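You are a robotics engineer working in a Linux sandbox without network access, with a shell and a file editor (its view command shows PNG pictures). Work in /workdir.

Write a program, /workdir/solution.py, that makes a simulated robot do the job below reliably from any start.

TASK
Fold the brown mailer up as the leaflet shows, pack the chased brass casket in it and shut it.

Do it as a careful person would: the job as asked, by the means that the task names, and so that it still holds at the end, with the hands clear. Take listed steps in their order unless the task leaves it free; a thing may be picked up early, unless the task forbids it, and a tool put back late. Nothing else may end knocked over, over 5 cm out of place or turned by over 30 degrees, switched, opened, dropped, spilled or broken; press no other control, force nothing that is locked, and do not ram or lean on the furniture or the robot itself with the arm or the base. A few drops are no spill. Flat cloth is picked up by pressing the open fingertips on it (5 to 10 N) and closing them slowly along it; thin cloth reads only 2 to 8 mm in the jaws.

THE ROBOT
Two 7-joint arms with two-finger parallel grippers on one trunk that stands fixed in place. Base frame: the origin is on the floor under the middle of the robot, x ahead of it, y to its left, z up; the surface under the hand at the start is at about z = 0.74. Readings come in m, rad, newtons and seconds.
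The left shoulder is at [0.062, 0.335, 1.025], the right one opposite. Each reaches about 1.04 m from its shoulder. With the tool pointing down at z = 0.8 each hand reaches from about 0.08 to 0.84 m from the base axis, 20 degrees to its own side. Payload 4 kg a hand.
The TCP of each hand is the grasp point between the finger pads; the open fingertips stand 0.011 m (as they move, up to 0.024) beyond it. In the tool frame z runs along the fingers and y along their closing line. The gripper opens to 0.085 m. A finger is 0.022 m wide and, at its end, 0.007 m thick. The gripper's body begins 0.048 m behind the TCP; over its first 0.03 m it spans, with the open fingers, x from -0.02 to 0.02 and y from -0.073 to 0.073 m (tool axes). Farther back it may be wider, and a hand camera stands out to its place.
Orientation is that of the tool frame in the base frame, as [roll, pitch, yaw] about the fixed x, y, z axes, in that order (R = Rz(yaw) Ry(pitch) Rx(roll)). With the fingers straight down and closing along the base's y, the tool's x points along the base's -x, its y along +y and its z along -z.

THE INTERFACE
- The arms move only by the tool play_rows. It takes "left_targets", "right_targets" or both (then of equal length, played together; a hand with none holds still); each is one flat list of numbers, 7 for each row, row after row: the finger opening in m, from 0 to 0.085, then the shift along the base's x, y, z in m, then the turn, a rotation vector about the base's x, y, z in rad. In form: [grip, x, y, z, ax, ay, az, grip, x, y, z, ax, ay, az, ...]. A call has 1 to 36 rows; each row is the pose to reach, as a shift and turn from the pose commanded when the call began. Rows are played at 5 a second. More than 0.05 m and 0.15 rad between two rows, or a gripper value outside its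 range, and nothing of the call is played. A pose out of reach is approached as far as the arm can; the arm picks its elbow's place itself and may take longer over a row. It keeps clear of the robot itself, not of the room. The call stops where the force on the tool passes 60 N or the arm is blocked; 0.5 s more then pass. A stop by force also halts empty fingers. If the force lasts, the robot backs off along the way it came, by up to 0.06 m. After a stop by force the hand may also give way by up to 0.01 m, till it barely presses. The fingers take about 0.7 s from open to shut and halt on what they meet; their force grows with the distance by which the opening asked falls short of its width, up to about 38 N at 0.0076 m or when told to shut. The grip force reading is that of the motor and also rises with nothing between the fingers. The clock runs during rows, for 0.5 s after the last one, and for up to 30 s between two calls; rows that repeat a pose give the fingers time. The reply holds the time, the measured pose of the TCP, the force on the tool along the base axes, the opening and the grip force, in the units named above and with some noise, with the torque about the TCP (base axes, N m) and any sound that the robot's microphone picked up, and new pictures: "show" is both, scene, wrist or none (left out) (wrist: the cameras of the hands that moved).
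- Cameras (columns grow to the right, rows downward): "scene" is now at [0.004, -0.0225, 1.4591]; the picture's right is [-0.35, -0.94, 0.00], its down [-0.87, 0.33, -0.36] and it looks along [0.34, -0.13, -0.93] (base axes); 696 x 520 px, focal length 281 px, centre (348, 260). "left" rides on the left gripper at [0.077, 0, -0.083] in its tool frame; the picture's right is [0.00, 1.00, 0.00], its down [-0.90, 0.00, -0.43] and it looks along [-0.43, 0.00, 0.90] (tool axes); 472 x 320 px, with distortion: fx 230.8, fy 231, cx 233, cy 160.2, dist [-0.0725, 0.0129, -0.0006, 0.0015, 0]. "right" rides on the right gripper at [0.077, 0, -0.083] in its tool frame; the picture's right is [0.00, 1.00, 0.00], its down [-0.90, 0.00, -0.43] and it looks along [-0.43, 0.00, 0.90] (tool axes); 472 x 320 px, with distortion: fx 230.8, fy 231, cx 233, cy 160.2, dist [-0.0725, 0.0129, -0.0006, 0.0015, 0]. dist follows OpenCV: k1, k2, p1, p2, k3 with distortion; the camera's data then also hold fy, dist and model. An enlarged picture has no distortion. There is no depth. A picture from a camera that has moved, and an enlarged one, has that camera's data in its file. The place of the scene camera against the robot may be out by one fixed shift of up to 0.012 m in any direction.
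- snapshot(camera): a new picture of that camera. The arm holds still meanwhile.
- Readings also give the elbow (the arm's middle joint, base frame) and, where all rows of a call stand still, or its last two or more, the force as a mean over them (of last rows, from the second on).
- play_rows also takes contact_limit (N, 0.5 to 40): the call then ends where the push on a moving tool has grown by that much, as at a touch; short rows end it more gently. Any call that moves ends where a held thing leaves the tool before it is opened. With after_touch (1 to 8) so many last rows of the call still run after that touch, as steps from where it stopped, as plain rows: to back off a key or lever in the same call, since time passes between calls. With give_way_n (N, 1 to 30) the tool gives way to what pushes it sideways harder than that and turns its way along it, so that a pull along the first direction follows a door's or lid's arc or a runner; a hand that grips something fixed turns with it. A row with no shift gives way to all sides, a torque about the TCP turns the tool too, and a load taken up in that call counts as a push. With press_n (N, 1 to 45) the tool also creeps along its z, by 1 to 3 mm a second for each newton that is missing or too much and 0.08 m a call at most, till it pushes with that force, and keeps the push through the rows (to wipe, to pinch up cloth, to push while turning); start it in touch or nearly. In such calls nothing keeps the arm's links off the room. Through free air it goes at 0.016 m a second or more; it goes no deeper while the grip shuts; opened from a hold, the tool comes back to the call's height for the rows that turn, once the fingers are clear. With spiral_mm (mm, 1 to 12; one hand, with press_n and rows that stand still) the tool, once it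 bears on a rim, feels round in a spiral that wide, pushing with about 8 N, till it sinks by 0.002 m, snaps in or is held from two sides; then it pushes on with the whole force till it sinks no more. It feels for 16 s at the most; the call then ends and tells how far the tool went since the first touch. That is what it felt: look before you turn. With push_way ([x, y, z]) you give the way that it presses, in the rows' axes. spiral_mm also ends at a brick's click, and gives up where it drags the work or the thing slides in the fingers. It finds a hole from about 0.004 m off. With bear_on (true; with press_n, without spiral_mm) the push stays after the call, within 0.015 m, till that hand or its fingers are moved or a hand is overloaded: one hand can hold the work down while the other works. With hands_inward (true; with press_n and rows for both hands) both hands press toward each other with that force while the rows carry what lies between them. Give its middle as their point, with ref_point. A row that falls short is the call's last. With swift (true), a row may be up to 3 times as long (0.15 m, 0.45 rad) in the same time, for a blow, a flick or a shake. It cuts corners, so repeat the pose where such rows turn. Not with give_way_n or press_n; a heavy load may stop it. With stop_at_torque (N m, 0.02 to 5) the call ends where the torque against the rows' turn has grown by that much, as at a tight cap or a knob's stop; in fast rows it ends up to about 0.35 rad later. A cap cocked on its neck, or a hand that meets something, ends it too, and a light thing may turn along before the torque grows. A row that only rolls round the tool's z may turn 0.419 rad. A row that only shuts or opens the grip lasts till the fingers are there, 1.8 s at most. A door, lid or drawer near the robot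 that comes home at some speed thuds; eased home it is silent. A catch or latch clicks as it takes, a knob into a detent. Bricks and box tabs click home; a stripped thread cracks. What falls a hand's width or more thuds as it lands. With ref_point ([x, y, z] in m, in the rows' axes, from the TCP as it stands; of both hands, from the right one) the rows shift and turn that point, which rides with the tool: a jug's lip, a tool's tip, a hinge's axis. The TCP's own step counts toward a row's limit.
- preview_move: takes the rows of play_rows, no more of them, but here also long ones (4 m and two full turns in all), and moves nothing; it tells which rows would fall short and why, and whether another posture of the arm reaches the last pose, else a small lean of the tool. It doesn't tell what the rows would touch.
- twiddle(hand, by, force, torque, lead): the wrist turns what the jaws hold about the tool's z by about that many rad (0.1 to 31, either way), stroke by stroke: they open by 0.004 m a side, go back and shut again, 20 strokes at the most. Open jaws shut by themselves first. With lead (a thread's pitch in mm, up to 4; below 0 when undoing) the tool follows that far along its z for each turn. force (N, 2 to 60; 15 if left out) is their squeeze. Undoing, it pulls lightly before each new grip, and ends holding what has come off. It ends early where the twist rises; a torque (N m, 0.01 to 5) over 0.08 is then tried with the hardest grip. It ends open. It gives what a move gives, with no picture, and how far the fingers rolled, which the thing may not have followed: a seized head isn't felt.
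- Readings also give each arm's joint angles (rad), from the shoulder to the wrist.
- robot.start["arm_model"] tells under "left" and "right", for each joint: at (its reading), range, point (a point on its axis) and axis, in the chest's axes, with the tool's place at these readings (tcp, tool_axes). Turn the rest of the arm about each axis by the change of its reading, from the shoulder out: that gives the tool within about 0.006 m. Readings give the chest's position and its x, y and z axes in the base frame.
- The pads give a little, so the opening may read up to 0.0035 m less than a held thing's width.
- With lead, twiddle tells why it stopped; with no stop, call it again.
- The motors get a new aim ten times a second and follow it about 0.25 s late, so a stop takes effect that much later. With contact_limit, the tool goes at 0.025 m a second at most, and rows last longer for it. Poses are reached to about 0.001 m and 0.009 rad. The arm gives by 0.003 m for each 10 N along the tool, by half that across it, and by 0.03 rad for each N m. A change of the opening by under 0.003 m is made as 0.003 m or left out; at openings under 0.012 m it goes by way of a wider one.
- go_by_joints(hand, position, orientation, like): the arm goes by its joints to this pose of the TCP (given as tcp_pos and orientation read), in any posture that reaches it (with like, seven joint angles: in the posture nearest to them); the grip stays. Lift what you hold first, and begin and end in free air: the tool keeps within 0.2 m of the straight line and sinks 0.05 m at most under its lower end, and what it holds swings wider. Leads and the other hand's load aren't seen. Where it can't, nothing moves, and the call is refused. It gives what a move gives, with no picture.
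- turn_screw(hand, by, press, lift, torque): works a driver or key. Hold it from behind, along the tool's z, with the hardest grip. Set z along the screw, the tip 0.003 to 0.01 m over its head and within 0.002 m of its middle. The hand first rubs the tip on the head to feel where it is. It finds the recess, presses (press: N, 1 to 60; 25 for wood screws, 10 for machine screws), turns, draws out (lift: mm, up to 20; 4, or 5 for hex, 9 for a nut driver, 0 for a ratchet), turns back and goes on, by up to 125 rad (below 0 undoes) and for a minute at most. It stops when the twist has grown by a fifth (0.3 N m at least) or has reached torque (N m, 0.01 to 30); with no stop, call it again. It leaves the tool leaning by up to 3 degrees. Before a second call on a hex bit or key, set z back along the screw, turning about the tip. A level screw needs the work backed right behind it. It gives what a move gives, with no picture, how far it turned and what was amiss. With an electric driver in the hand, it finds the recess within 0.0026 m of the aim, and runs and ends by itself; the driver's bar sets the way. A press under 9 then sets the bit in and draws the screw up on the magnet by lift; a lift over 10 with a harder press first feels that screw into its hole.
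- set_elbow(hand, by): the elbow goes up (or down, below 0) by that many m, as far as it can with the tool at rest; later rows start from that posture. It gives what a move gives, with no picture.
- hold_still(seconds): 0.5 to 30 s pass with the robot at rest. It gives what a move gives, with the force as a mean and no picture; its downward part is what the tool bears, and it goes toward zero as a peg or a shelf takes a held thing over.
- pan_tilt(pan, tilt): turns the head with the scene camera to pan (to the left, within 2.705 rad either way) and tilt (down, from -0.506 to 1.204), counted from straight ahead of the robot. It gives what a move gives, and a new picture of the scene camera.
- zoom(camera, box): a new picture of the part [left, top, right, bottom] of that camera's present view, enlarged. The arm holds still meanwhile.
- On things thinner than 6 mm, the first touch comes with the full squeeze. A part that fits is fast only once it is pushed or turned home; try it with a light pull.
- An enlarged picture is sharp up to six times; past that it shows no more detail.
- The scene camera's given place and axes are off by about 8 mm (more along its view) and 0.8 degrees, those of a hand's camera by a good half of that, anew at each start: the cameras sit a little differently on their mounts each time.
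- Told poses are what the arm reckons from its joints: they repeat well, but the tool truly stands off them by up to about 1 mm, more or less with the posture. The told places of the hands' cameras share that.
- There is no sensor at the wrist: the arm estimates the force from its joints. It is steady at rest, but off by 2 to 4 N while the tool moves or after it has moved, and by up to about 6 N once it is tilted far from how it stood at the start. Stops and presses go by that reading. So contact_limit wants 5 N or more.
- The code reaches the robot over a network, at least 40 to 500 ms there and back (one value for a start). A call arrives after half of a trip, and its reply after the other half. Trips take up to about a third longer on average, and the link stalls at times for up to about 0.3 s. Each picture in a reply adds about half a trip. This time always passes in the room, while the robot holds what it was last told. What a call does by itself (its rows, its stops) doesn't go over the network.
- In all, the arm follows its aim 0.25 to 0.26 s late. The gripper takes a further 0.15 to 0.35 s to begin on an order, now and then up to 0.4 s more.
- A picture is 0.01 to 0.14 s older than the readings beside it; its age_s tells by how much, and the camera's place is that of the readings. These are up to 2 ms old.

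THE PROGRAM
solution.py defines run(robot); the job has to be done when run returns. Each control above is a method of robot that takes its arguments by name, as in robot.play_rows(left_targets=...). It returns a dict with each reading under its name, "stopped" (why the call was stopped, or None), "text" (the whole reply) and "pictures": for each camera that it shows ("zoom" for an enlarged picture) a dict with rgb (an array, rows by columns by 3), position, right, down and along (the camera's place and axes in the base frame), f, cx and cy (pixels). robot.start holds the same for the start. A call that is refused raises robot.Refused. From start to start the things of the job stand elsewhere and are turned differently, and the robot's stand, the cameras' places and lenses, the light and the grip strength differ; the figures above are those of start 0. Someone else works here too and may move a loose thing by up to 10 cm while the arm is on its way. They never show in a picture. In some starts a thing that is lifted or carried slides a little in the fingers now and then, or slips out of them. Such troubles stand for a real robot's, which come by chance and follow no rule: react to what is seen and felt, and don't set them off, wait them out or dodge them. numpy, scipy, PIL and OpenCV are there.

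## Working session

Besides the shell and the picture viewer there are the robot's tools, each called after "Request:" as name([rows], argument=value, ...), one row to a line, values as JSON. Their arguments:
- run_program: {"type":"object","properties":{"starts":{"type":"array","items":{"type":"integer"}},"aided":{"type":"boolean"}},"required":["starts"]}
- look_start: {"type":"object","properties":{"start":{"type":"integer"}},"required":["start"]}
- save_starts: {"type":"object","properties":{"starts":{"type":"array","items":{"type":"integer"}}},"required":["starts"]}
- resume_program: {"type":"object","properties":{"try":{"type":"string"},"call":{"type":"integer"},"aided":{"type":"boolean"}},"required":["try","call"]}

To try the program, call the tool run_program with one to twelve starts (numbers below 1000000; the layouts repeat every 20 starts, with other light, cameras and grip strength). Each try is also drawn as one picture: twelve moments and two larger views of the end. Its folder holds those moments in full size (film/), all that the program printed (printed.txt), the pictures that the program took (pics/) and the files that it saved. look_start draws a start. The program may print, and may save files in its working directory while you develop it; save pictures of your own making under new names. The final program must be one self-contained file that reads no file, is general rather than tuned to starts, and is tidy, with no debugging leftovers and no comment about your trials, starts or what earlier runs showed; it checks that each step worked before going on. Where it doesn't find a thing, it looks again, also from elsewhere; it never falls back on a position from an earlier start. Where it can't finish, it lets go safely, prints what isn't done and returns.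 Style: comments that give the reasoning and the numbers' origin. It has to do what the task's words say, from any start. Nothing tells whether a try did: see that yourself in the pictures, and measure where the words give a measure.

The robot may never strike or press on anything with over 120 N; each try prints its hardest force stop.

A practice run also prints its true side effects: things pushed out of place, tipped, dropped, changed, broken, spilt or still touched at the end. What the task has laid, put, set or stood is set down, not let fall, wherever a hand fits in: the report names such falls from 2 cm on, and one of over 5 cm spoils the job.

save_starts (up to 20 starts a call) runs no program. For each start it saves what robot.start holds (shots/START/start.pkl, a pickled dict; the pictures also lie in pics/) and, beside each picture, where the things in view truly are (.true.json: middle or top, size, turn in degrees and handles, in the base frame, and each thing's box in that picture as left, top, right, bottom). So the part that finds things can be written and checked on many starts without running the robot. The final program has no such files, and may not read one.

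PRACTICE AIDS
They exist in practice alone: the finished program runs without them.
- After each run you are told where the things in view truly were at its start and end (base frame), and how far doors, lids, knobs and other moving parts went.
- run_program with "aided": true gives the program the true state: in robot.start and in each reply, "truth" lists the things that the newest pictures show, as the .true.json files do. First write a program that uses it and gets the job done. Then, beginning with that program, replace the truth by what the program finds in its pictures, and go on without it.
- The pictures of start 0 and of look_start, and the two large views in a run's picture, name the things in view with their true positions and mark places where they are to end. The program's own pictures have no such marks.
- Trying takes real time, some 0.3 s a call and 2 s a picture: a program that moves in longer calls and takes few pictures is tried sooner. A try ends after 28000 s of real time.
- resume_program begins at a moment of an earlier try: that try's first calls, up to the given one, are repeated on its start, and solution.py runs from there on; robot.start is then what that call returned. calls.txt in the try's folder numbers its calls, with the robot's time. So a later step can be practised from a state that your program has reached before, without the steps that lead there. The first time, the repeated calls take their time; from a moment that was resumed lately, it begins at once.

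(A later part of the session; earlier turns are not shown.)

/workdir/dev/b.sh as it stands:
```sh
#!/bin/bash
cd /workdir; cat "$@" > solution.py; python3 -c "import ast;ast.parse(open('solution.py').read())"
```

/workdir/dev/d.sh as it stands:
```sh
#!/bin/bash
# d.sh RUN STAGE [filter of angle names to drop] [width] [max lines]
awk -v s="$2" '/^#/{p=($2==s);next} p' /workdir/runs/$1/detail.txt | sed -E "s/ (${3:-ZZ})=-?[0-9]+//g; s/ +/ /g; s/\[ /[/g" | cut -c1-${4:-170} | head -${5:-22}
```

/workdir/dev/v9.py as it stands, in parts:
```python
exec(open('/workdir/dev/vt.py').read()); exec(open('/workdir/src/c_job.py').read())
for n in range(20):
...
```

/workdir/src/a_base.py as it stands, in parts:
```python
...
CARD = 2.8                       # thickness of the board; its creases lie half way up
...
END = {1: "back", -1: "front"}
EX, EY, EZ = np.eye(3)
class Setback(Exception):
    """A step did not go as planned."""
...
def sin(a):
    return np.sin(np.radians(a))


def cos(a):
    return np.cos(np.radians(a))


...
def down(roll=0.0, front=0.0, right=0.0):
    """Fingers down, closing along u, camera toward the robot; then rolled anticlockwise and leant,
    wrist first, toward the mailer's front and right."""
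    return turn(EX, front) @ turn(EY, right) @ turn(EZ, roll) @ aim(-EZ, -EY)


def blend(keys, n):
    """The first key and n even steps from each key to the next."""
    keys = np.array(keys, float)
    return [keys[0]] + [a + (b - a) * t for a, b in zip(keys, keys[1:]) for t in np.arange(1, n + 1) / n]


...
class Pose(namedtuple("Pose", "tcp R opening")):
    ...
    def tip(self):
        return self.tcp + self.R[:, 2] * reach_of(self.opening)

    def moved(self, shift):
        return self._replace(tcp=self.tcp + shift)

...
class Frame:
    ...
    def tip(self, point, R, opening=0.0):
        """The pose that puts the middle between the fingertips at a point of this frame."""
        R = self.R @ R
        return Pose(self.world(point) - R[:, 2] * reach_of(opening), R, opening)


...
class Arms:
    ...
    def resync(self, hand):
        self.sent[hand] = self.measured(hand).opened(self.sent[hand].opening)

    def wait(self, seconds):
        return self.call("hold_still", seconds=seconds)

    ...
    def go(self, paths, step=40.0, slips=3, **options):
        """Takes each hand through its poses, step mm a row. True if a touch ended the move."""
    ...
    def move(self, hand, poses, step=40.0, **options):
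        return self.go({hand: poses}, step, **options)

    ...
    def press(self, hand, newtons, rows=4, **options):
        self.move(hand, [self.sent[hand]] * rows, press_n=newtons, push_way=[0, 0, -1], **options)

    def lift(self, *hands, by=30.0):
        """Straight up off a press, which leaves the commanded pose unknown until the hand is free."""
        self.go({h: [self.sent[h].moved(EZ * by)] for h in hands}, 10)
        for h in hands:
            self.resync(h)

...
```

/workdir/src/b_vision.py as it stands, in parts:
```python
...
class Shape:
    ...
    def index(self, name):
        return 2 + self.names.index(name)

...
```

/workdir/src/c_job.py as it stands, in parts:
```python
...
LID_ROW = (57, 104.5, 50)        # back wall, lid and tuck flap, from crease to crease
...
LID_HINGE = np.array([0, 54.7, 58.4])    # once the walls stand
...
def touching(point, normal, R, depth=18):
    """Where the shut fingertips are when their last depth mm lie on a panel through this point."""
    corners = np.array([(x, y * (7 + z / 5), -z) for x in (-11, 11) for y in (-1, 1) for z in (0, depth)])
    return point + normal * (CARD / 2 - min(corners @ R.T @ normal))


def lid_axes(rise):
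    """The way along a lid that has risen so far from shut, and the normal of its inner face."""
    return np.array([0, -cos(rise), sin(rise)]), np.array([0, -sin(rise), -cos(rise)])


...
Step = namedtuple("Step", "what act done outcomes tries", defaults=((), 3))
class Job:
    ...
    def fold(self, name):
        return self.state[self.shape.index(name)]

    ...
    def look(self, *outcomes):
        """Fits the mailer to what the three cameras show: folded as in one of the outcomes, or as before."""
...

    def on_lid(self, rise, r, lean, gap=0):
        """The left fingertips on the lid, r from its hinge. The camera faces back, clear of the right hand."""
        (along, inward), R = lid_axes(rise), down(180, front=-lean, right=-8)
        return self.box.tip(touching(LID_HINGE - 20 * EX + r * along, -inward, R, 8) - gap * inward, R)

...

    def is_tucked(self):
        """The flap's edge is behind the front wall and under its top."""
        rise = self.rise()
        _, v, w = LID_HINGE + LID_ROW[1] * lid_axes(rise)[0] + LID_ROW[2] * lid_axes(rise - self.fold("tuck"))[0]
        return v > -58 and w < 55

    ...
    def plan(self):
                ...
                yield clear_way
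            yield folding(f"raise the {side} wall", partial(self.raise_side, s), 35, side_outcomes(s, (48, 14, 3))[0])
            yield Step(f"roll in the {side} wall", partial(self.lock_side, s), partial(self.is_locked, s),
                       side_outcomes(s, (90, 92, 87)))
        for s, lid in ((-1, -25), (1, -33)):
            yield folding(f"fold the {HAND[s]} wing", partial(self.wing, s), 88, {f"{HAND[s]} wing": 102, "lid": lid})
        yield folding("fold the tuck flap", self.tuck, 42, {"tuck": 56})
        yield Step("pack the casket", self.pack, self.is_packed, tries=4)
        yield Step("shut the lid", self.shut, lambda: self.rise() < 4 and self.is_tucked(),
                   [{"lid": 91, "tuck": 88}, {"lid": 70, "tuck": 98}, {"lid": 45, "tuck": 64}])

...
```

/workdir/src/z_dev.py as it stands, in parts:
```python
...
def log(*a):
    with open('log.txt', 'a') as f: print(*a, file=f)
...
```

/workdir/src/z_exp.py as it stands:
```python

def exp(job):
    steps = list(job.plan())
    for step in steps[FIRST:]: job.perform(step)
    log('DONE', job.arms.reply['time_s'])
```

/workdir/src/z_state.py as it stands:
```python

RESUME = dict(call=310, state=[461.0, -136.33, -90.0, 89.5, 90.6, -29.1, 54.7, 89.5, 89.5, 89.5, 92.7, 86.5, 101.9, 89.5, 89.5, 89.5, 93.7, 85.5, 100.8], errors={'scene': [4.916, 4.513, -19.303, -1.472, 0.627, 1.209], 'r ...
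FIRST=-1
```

```bash
cd /workdir
for r in 17 10 1 14 8; do echo == $r; grep -h " pack \| shut " runs/052_start$r/log.txt | head -2 | cut -c1-120;  dev/d.sh 052_start$r shut "[LR][BF]E|[LR][IO]W|[LR]WT|FW|BW|[LR]LW" 150 7; done
```

```text
== 17
24 c303 t786 pack [ 465.8 -133.   -86.5] e [-0.2 -0.3 -0.2] RWT=93-12 RIW=86+13 LWT=93-15 LIW=86+15 k4
25 c321 t837 shut [ 500.9 -184.2 -122.6] e [ 1.6 -0.2 -0.5] L=-35-2 TF=54-2 RWT=93-11 RIW=87+14 LBE=90+10 LFE=90+9 LWT=9
305 792 play r [0. 111.6 198.7] o0.0 F[-0.2 -0.3 0.1] | L=-30 TF=55 | [0.3 0.5 0.2] 0 
306 798 play r [-0.4 -52.6 118.1] o0.0 F[-1.5 -0.2 0.4] | L=-30 TF=55 | [0.2 0.4 0.2] 0 
307 805 play l [6.9 85.5 37.3] o54.7 F[1. 1.6 14.8] | L=-61 TF=54 | [7.3 -59.9 -30.9] 0 
308 807 play l [2.5 66.7 32.8] o54.4 F[-1.9 3.5 8.5] | L=-42 TF=54 | [6.6 -59.7 -30.5] 0 
309 810 play r [-0.8 -67. 78.2] o0.0 F[1.9 -1.5 1.7] | L=-37 | [8.2 -60.6 -30.9] 0 
310 816 hold | L=-37 | [8.2 -60.6 -30.9] 0 
311 820 play r [0.2 -57.8 66.6] o0.0 F[0.2 -0.8 0.9] | L=-36 | [8.4 -60.6 -31.3] 0 
== 10
27 c354 t855 pack [ 468.5 -128.9  -83. ] e [-0.5  0.7  0.2] RWT=93-11 RIW=86+13 LFE=90+10 LWT=94-14 LIW=86+22 k4
28 c367 t895 shut [ 468.6 -129.9  -83. ] e [-0.8  0.1 -0.1] L=34+0 TF=62+2 RIW=86+16 LWT=94-13 LIW=86+24 k4
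356 860 play r [-0.5 113.4 194.1] o0.0 F[1. -1.6 0. ] | L=-33 TF=58 | [0.7 -0.7 -0. ] 0 
357 865 play r [0.4 -52.1 117.1] o0.0 F[-0.1 -1.9 1.9] | L=42 TF=82 | [1.4 -0.7 -0.2] 0 
358 872 play l [0.4 84.8 26.9] o50.1 F[1.2 1.1 -0.4] | L=42 TF=82 | [1.2 -0.7 -0.2] 0 
359 874 play l [0.2 67. 26.1] o50.1 F[-1. 3.2 0.3] | L=41 TF=83 | [0.8 -0.7 -0. ] 0 
360 876 play r [-0.1 -67. 77.8] o0.0 F[0.6 -3.4 1.2] | L=62 TF=88 | [0.1 -0.7 0.1] 0 
361 882 hold | L=62 TF=87 | [0.1 -0.7 0.1] 0 
362 887 play r [-0.1 -58.9 65.4] o0.0 F[1.2 -4.1 2.9] | L=66 TF=105 | [0.8 -1.1 0.5] 0 
== 1
23 c295 t640 pack [ 465.2 -150.3  -90. ] e [-0.2 -2.6 -0.3] k4
24 c308 t677 shut [ 467.9 -149.6  -89.9] e [-0.7 -2.  -0.2] L=39-3 TF=59+2 k4
297 644 play r [-0.6 107.1 196.3] o0.0 F[0.2 -0.8 0.7] | L=-29 TF=54 | [-0.1 2.9 0.2] 0 
298 649 play r [-0.6 -52.3 116.6] o0.0 F[0.2 -1.3 2.6] | L=44 TF=80 | [0.7 2.6 0.3] 0 
299 655 play l [-0.1 84.8 26.5] o49.9 F[0.4 2.9 -0.1] | L=45 TF=79 | [1.8 2.3 0. ] 0 
300 657 play l [-0.3 67.8 26.7] o50.5 F[1.4 2.9 -1.8] | L=44 TF=79 | [1.8 2.3 0. ] 0 
301 659 play r [-0.8 -67.5 76. ] o0.0 F[0.6 -1.8 1. ] | L=66 TF=82 | [0.7 2.8 0.3] 0 
302 665 hold | L=65 TF=81 | [0.7 2.8 0.3] 0 
303 669 play r [-0.5 -58.6 64.8] o0.0 F[0.8 -3.8 2.6] | L=71 TF=103 | [0.7 2.8 0.3] 0 
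== 14
25 c313 t675 pack [ 470.9 -130.7  -85.5] e [ 1.6 -0.7  0.5] RWT=93-13 RIW=87+15 LWT=94-10 LIW=86+11 k4
26 c326 t713 shut [ 474.  -130.7  -85.6] e [ 2.  -0.7  0.1] L=70-2 TF=102+3 RWT=93-13 RIW=87+15 LFE=90+9 LWT=94-11 LIW=8
315 679 play r [0.3 111.4 196.1] o0.0 F[0.6 -1. -0.9] | L=-30 TF=54 | [-1.8 0.9 -0.6] 0 
316 685 play r [0. -52.3 117.5] o0.0 F[-2. -2.8 3. ] | L=44 TF=81 | [-1.3 0.7 -0.4] 0 
317 691 play l [-0.2 84.3 25.7] o50.7 F[2.2 -0.1 1.7] | L=44 TF=79 | [-0. 0.5 -0.5] 0 
318 693 play l [-0.1 66.1 26.4] o50.3 F[3.8 1.8 -1. ] | L=44 TF=79 | [-0. 0.5 -0.5] 0 
319 695 play r [0.7 -67.6 77.5] o0.0 F[0.6 -2.6 2.5] | L=65 TF=81 | [0.1 0.8 -0.2] 0 
320 701 hold | L=65 TF=81 | [0.1 0.8 -0.2] 0 
321 705 play r [0.6 -58.5 65.8] o0.0 F[0.4 -3.7 2. ] | L=70 TF=102 | [1.1 0.7 -0.3] 0 
== 8
24 c306 t693 pack [ 466.  -143.7  -86.9] e [ 1.  -1.7  0. ] LWT=93-26 LIW=86+26 k4
25 c319 t734 shut [ 467.2 -143.8  -87. ] e [ 0.6 -1.8  0.2] L=71-1 TF=102+2 LWT=93-24 LIW=86+27 k4
308 698 play r [-0.7 107.1 197. ] o0.0 F[-1.1 -0.3 -0.4] | L=-30 TF=55 | [-0.9 1.7 0. ] 0 
309 703 play r [-0.8 -52.4 116.5] o0.0 F[0.4 -0.7 3.1] | L=44 TF=81 | [-0.7 1.7 0. ] 0 
310 710 play l [0.1 85.3 26.7] o49.9 F[-0. 3.1 0.4] | L=45 TF=79 | [0. 1.7 0. ] 0 
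311 713 play l [-0.5 66.2 26.5] o49.9 F[0.3 4.5 -0.9] | L=45 TF=79 | [0. 1.7 0. ] 0 
312 715 play r [-1. -67.5 76.6] o0.0 F[1.3 -1.1 0.7] | L=66 TF=80 | [0. 1.7 0. ] 0 
313 721 hold | L=66 TF=80 | [0. 1.7 0. ] 0 
314 725 play r [-0.5 -59.3 65. ] o0.0 F[0.9 -2.9 2.5] | L=71 TF=102 | [0.7 1.7 0.1] 0 
```

View /workdir/runs/053_start12/film.png

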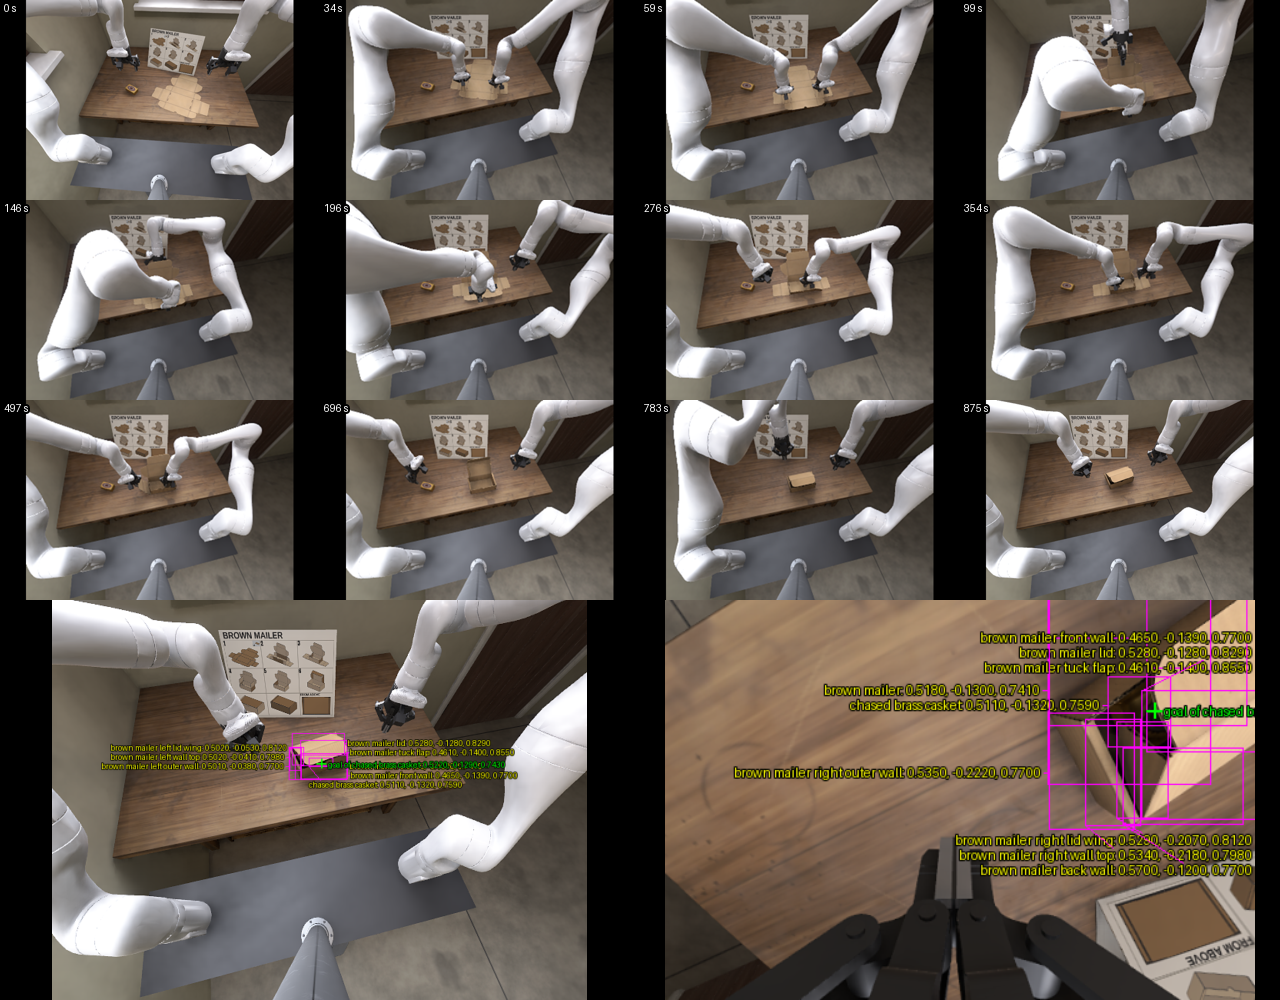

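```bash
cd /workdir
python3 - <<'EOF'
p='src/c_job.py'; s=open(p).read()
a=s.index("    def on_lid(self"); b=s.index("    def is_tucked(self):")
new='''    def on_lid(self, rise, lean):
        """The left fingertips on the lid. The camera faces back, clear of the right hand."""
        (along, inward), R = lid_axes(rise), down(180, front=-lean)
        return self.box.tip(touching(LID_HINGE + 62 * along, -inward, R, 8), R)

    def on_flap(self, rise, a, r, lean, edge, gap=0):
        """The front or back edge of the right fingertips on the tuck flap, r from its crease and beside the
        front wall's notch. It does not slip there, so it sets the angles of both lid and flap."""
        along, inward = lid_axes(rise - a)
        point = LID_HINGE + 22 * EX + LID_ROW[1] * lid_axes(rise)[0] + r * along - (CARD / 2 + gap) * inward
        return self.box.tip(point - 11 * edge * np.array([0, cos(lean), sin(lean)]), down(front=lean))

    def lower_lid(self):
        """Held at 30 degrees for a while, the lid comes to rest at 56, with its flap about level."""
        arms, rise, tuck = self.arms, self.rise(), self.fold("tuck")
        start = self.on_flap(rise, tuck, 34, 0, -1, 12)
        way = [self.box.tip((170, 0, 240), down(-25)), self.box.tip((60, 110, 240), down())]
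        arms.move("right", way + [start.moved(45 * EZ), start])
        front = blend([(rise, tuck, 34, 0, -1), (0.7 * rise + 21, 68, 34, 0, -1), (70, 70, 34, 0, -1)], 5)
        back = blend([(70, 70, 12, 0, 1), (30, 66, 12, 0, 1)], 8)
        arms.move("right", [self.on_flap(*k) for k in front + back[1:]], 15)
        arms.wait(4)
        last = self.on_flap(62, 58, 12, 0, 1)
        arms.move("right", [self.on_flap(a, 62, 12, 0, 1) for a in (38, 46, 54)] + [last, last.moved(30 * EZ)], 15)

    def tuck_in(self):
        """The right hand folds the flap on and steers it in; the left stands behind the mailer as a stop.
        At 102 degrees the flap's edge passes the front wall, at 115 it would meet the wings."""
        arms, box, rise, tuck = self.arms, self.box, self.rise(), self.fold("tuck")
        arms.go({"left": [box.tip((-190, 40, 150), down(90)), box.tip((-130, 105, 130), down(180))],
                 "right": [box.tip((150, -40, 180), down()), self.on_flap(rise, tuck, 27, 0, 1, 25)]})
        arms.move("left", [box.tip(p, down(180)) for p in ((22, 105, 110), (22, 85, 26))])
        arms.move("left", [box.tip((22, 66, 26), down(180))], 4)
        keys = [(rise, tuck, 0), (min(rise, 45), tuck + 3, 0), (min(rise, 38), 72, 5), (33, 82, 10), (33, 96, 13),
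                (33, 111, 15), (27, 111, 15), (20, 105, 15)]
        arms.move("right", [self.on_flap(rise, a, 27, lean, 1) for rise, a, lean in blend(keys, 4)], 8)
        # Standing on the wall's top, the finger holds both flap and mailer, which frees the left hand for the lid.
        arms.press("right", 15, rows=8, bear_on=True)
        arms.move("left", [box.tip((22, 75, w), down(180)) for w in (40, 105)] + [self.on_lid(42, 20)], 25)
        arms.move("left", [self.on_lid(a, 20) for a in (35, 28, 21, 14)], 6, contact_limit=15)
        self.pins[-1] = "lid"
        arms.move("right", [box.tip((22, -64, 68), down(front=15)), box.tip((22, -85, 80), down(front=15))], 8)
        arms.resync("right")
        self.look({"lid": 76, "tuck": 98}, {"lid": 76, "tuck": 64})
        if not self.is_tucked():
            raise Setback("the tuck flap has not gone in behind the front wall")

    def shut(self):
        """The lid is not let go until it has been pressed home: half way down, it would spring out again."""
        arms, way = self.arms, [self.box.tip((-170, 0, 150), down(90)), self.box.tip((-90, 20, 150), down(180))]
        if self.is_tucked():
            arms.move("left", way + [self.on_lid(self.rise() + 15, 10)])
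        else:
            self.tuck_in()
        arms.move("left", [self.on_lid(10, 12), self.on_lid(3, 3)], 4, contact_limit=15)
        arms.press("left", 22, rows=25)
        arms.lift("left")
        self.pins.clear()
        arms.move("left", way[::-1])
        arms.wait(8)        # long enough for a lid that will not hold to creep open

'''
s=s[:a]+new+s[b:]
s=s.replace('''        yield Step("shut the lid"''','''        yield Step("bring the lid down", self.lower_lid, lambda: self.rise() < 75, [{"lid": 33, "tuck": 56}])
        yield Step("shut the lid"''')
open(p,'w').write(s)
EOF
sed -i 's/FIRST=-1/FIRST=-2/' src/z_state.py; dev/b.sh src/a_base.py src/b_vision.py src/c_job.py src/z_dev.py src/z_state.py src/z_exp.py
```

```text
(no output)
```

Request:
resume_program(try="052_start12", call=310, aided=true)

```text
start 12: the program ran to its end; ended at 804 s after 29 calls; force stops 0; side effects: none; picture: runs/054_start12/film.png
truly, at the start (base frame, m): brown mailer middle [0.465, -0.12, 0.741], turned -109.0 degrees; chased brass casket middle [0.531, 0.255, 0.756], turned -119.0 degrees; brown mailer inside top [0.468, -0.121, 0.743], turned -109.0 degrees; brown mailer right back ear middle [0.505, -0.254, 0.741], turned to 0.0 degrees (shut 90.0, open 0.0); brown mailer right wall top middle [0.415, -0.266, 0.741], turned to 0.0 degrees (shut 90.0, open 0.0); brown mailer right outer wall middle [0.425, -0.235, 0.741], turned to -0.0 degrees (shut 90.0, open 0.0); brown mailer right inner wall middle [0.405, -0.295, 0.741], turned to 0.0 degrees (shut 90.0, open 0.0); brown mailer left inner wall middle [0.524, 0.055, 0.741], turned to 0.0 degrees (shut 90.0, open 0.0); brown mailer right lid wing middle [0.587, -0.27, 0.741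], turned to 0.0 degrees (shut 90.0, open 0.0); brown mailer right front ear middle [0.351, -0.201, 0.741], turned to -0.0 degrees (shut 90.0, open 0.0); brown mailer left wall top middle [0.514, 0.026, 0.741], turned to 0.0 degrees (shut 90.0, open 0.0); brown mailer back wall middle [0.543, -0.147, 0.741], turned to -0.0 degrees (shut 90.0, open 0.0); brown mailer left front ear middle [0.425, 0.014, 0.741], turned to -0.0 degrees (shut 90.0, open 0.0); brown mailer left outer wall middle [0.504, -0.004, 0.741], turned to -0.0 degrees (shut 90.0, open 0.0); brown mailer lid middle [0.619, -0.173, 0.741], turned to -0.0 degrees (shut 90.0, open 0.0); brown mailer front wall middle [0.387, -0.093, 0.741], turned to 0.0 degrees (shut 90.0, open 0.0)
truly, at the end (base frame, m): brown mailer middle [0.464, -0.137, 0.741], turned -89.0 degrees; chased brass casket middle [0.458, -0.137, 0.759], turned -90.0 degrees; brown mailer inside top [0.468, -0.136, 0.743], turned -89.0 degrees; brown mailer left wall top middle [0.463, -0.046, 0.798], turned to 93.7 degrees (shut 90.0, open 0.0); brown mailer right wall top middle [0.466, -0.227, 0.798], turned to 92.7 degrees (shut 90.0, open 0.0); brown mailer left outer wall middle [0.463, -0.043, 0.77], turned to 89.5 degrees (shut 90.0, open 0.0); brown mailer right outer wall middle [0.466, -0.23, 0.77], turned to 89.5 degrees (shut 90.0, open 0.0); brown mailer left front ear middle [0.432, -0.047, 0.769], turned to 89.5 degrees (shut 90.0, open 0.0); brown mailer left inner wall middle [0.463, -0.05, 0.77], turned to 85.5 degrees (shut 90.0, open 0.0); brown mailer right inner wall middle [0.466, -0.223, 0.77], turned to 86.6 degrees (shut 90.0, open 0.0); brown mailer left lid wing middle [0.464, -0.058, 0.776], turned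 to 100.8 degrees (shut 90.0, open 0.0); brown mailer right lid wing middle [0.466, -0.214, 0.776], turned to 101.7 degrees (shut 90.0, open 0.0); brown mailer right back ear middle [0.496, -0.226, 0.768], turned to 89.5 degrees (shut 90.0, open 0.0); brown mailer lid middle [0.465, -0.137, 0.796], turned to 91.5 degrees (shut 90.0, open 0.0); brown mailer front wall middle [0.41, -0.137, 0.77], turned to 89.4 degrees (shut 90.0, open 0.0); brown mailer tuck flap middle [0.413, -0.137, 0.769], turned to 88.0 degrees (shut 90.0, open 0.0)
truly, parts that move: brown mailer right back ear turns from 90 (shut) to 0 (open) degrees: 0 at the start, 0 to 89.5 on the way, 89.5 at the end; brown mailer right wall top turns from 90 (shut) to 0 (open) degrees: 0 at the start, 0 to 92.7 on the way, 92.7 at the end; brown mailer right outer wall turns from 90 (shut) to 0 (open) degrees: -0 at the start, -0 to 89.5 on the way, 89.5 at the end; brown mailer right inner wall turns from 90 (shut) to 0 (open) degrees: 0 at the start, 0 to 86.6 on the way, 86.6 at the end; brown mailer left inner wall turns from 90 (shut) to 0 (open) degrees: 0 at the start, 0 to 85.5 on the way, 85.5 at the end; brown mailer right lid wing turns from 90 (shut) to 0 (open) degrees: 0 at the start, 0 to 101.9 on the way, 101.7 at the end; brown mailer right front ear turns from 90 (shut) to 0 (open) degrees: -0 at the start, -0 to 89.5 on the way, 89.5 at the end; brown mailer left wall top turns from 90 (shut) to 0 (open) degrees: 0 at the start, 0 to 93.7 on the way, 93.7 at the end
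```

```bash
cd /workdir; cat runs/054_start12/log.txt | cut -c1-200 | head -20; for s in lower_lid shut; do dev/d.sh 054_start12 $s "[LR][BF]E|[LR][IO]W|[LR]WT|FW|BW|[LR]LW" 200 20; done
```

```text
51 c318 t742 lower_lid [ 463.3 -136.9  -89. ] e [-0.1 -0.5  0.7] L=31-0 TF=55+1 
52 c330 t776 shut [ 464.2 -136.4  -88.7] e [-0.6 -0.2  0.3] L=75+1 TF=100-1 
53 c339 t803 shut [ 463.4 -137.5  -89.1] e [-0.8 -0.9  0. ] L=92-2 TF=88+9 RLW=102+16 
DONE 802.9
311 728 play r [21.3 112.9 186.2] o0.0 F[0.3 0.1 0.5] | L=-29 TF=55 | [0. 0.1 0. ] 0 
312 732 play r [21.8 -57.6 105.5] o0.0 F[-0.9 -0.6 3.2] | L=57 TF=66 | [1.8 0.1 0.4] 0 
313 737 hold | L=57 TF=66 | [1.8 0.1 0.4] 0 
314 740 play r [22.2 -17.4 183.5] o0.0 F[-0.3 -0.5 0.2] | L=31 TF=55 | [2.2 -0.1 0.4] 0 
315 742 play r [210.6 -19.9 150.3] o0.0 F[0.4 -0.1 1. ] | L=31 TF=55 | [2.2 -0.1 0.4] 0 
319 750 play l [-129.6 104.9 131.1] o0.0 F[-0.5 -1.1 0.2] r [21.7 -37.9 174.2] o0.0 F[1.5 -0.6 -0.6] | L=31 TF=55 | [-0.1 0.5 -0.6] 0 
320 754 play l [22.5 84.7 25.9] o0.0 F[1.5 -0.6 1.3] | L=31 TF=55 | [-0.3 0.4 -0.4] 0 
321 756 play l [22.6 65.7 26.1] o0.0 F[0.6 1. 1. ] | L=31 TF=55 | [-0.3 0.2 -0.4] 0 
322 764 play r [21.3 -59.2 65.6] o0.0 F[0.1 -1.8 3.4] | L=70 TF=103 | [0.7 0.4 -0.4] 0 
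323 766 play r [21.6 -59.1 55.8] o0.0 F[2.4 -3.8 14.2] | L=75 TF=104 | [0.7 0.4 -0.4] 0 
324 769 play l [-0.1 12.2 104.5] o0.0 F[-0.8 0.2 1.8] | L=76 TF=104 | [0.7 0.4 -0.4] 0 
325 771 play l [-0.2 -4.8 76.3] o0.0 F[-0.4 0.4 1.9] | L=76 TF=103 | [0.7 0.5 -0.4] 0 
326 774 play r [22.1 -84.9 79.1] o0.0 F[0.1 0.6 1. ] | L=76 TF=100 | [1.5 0.7 -0.1] 0 
327 776 play r [210. -23.9 150.6] o0.0 F[-0.3 0.6 -1.2] | L=75 TF=100 | [1.5 0.7 -0.1] 0 
331 780 play l [-0.6 -6.8 63.2] o0.0 F[0. 0.6 1.3] | L=86 TF=93 | [0. 0. -0.5] 0 
332 786 play l [0.5 -7.1 57.1] o0.0 F[-7.3 -4.6 21.3] | L=92 TF=88 | [0. -0.2 -0.5] 0 
333 788 play l [0.5 -7.3 75.2] o0.0 F[0. 0.6 0.9] | L=92 TF=88 | [0. -0.2 -0.5] 0 
334 791 play l [-170.1 -0.1 149.6] o0.0 F[1.2 -1.2 0.7] | L=92 TF=88 | [0.1 -0.1 -0.4] 0 
335 800 hold | L=92 TF=88 | [0.1 -0.1 -0.4] 0 
336 803 play l [-210.5 -14.5 150. ] o0.0 F[1.7 -1.3 1.2] | L=92 TF=88 | [0.1 -0.1 -0.4] 0 
```

```bash
cd /workdir && cp src/c_job.py dev/c_job_055.py && dev/b.sh src/a_base.py src/b_vision.py src/c_job.py src/z_dev.py && cat > dev/sum.sh <<'EOF'
#!/bin/bash
# sum.sh RUNPREFIX : per start, the stages that were repeated, setbacks and the end
for d in /workdir/runs/$1_start*; do echo "== $(basename $d): $(awk '/^[0-9]/{c[$4]++; if(c[$4]==1)o[++n]=$4} END{for(i=1;i<=n;i++) if(c[o[i]]>1) printf "%s x%d ",o[i],c[o[i]]}' $d/log.txt)"; grep -h "SETBACK\|^DONE\|^FAILED\|Setback:" $d/log.txt | sed -E 's/ +/ /g' | cut -c1-170 | head -6; done
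EOF
chmod +x dev/sum.sh
```

```text
(no output)
```

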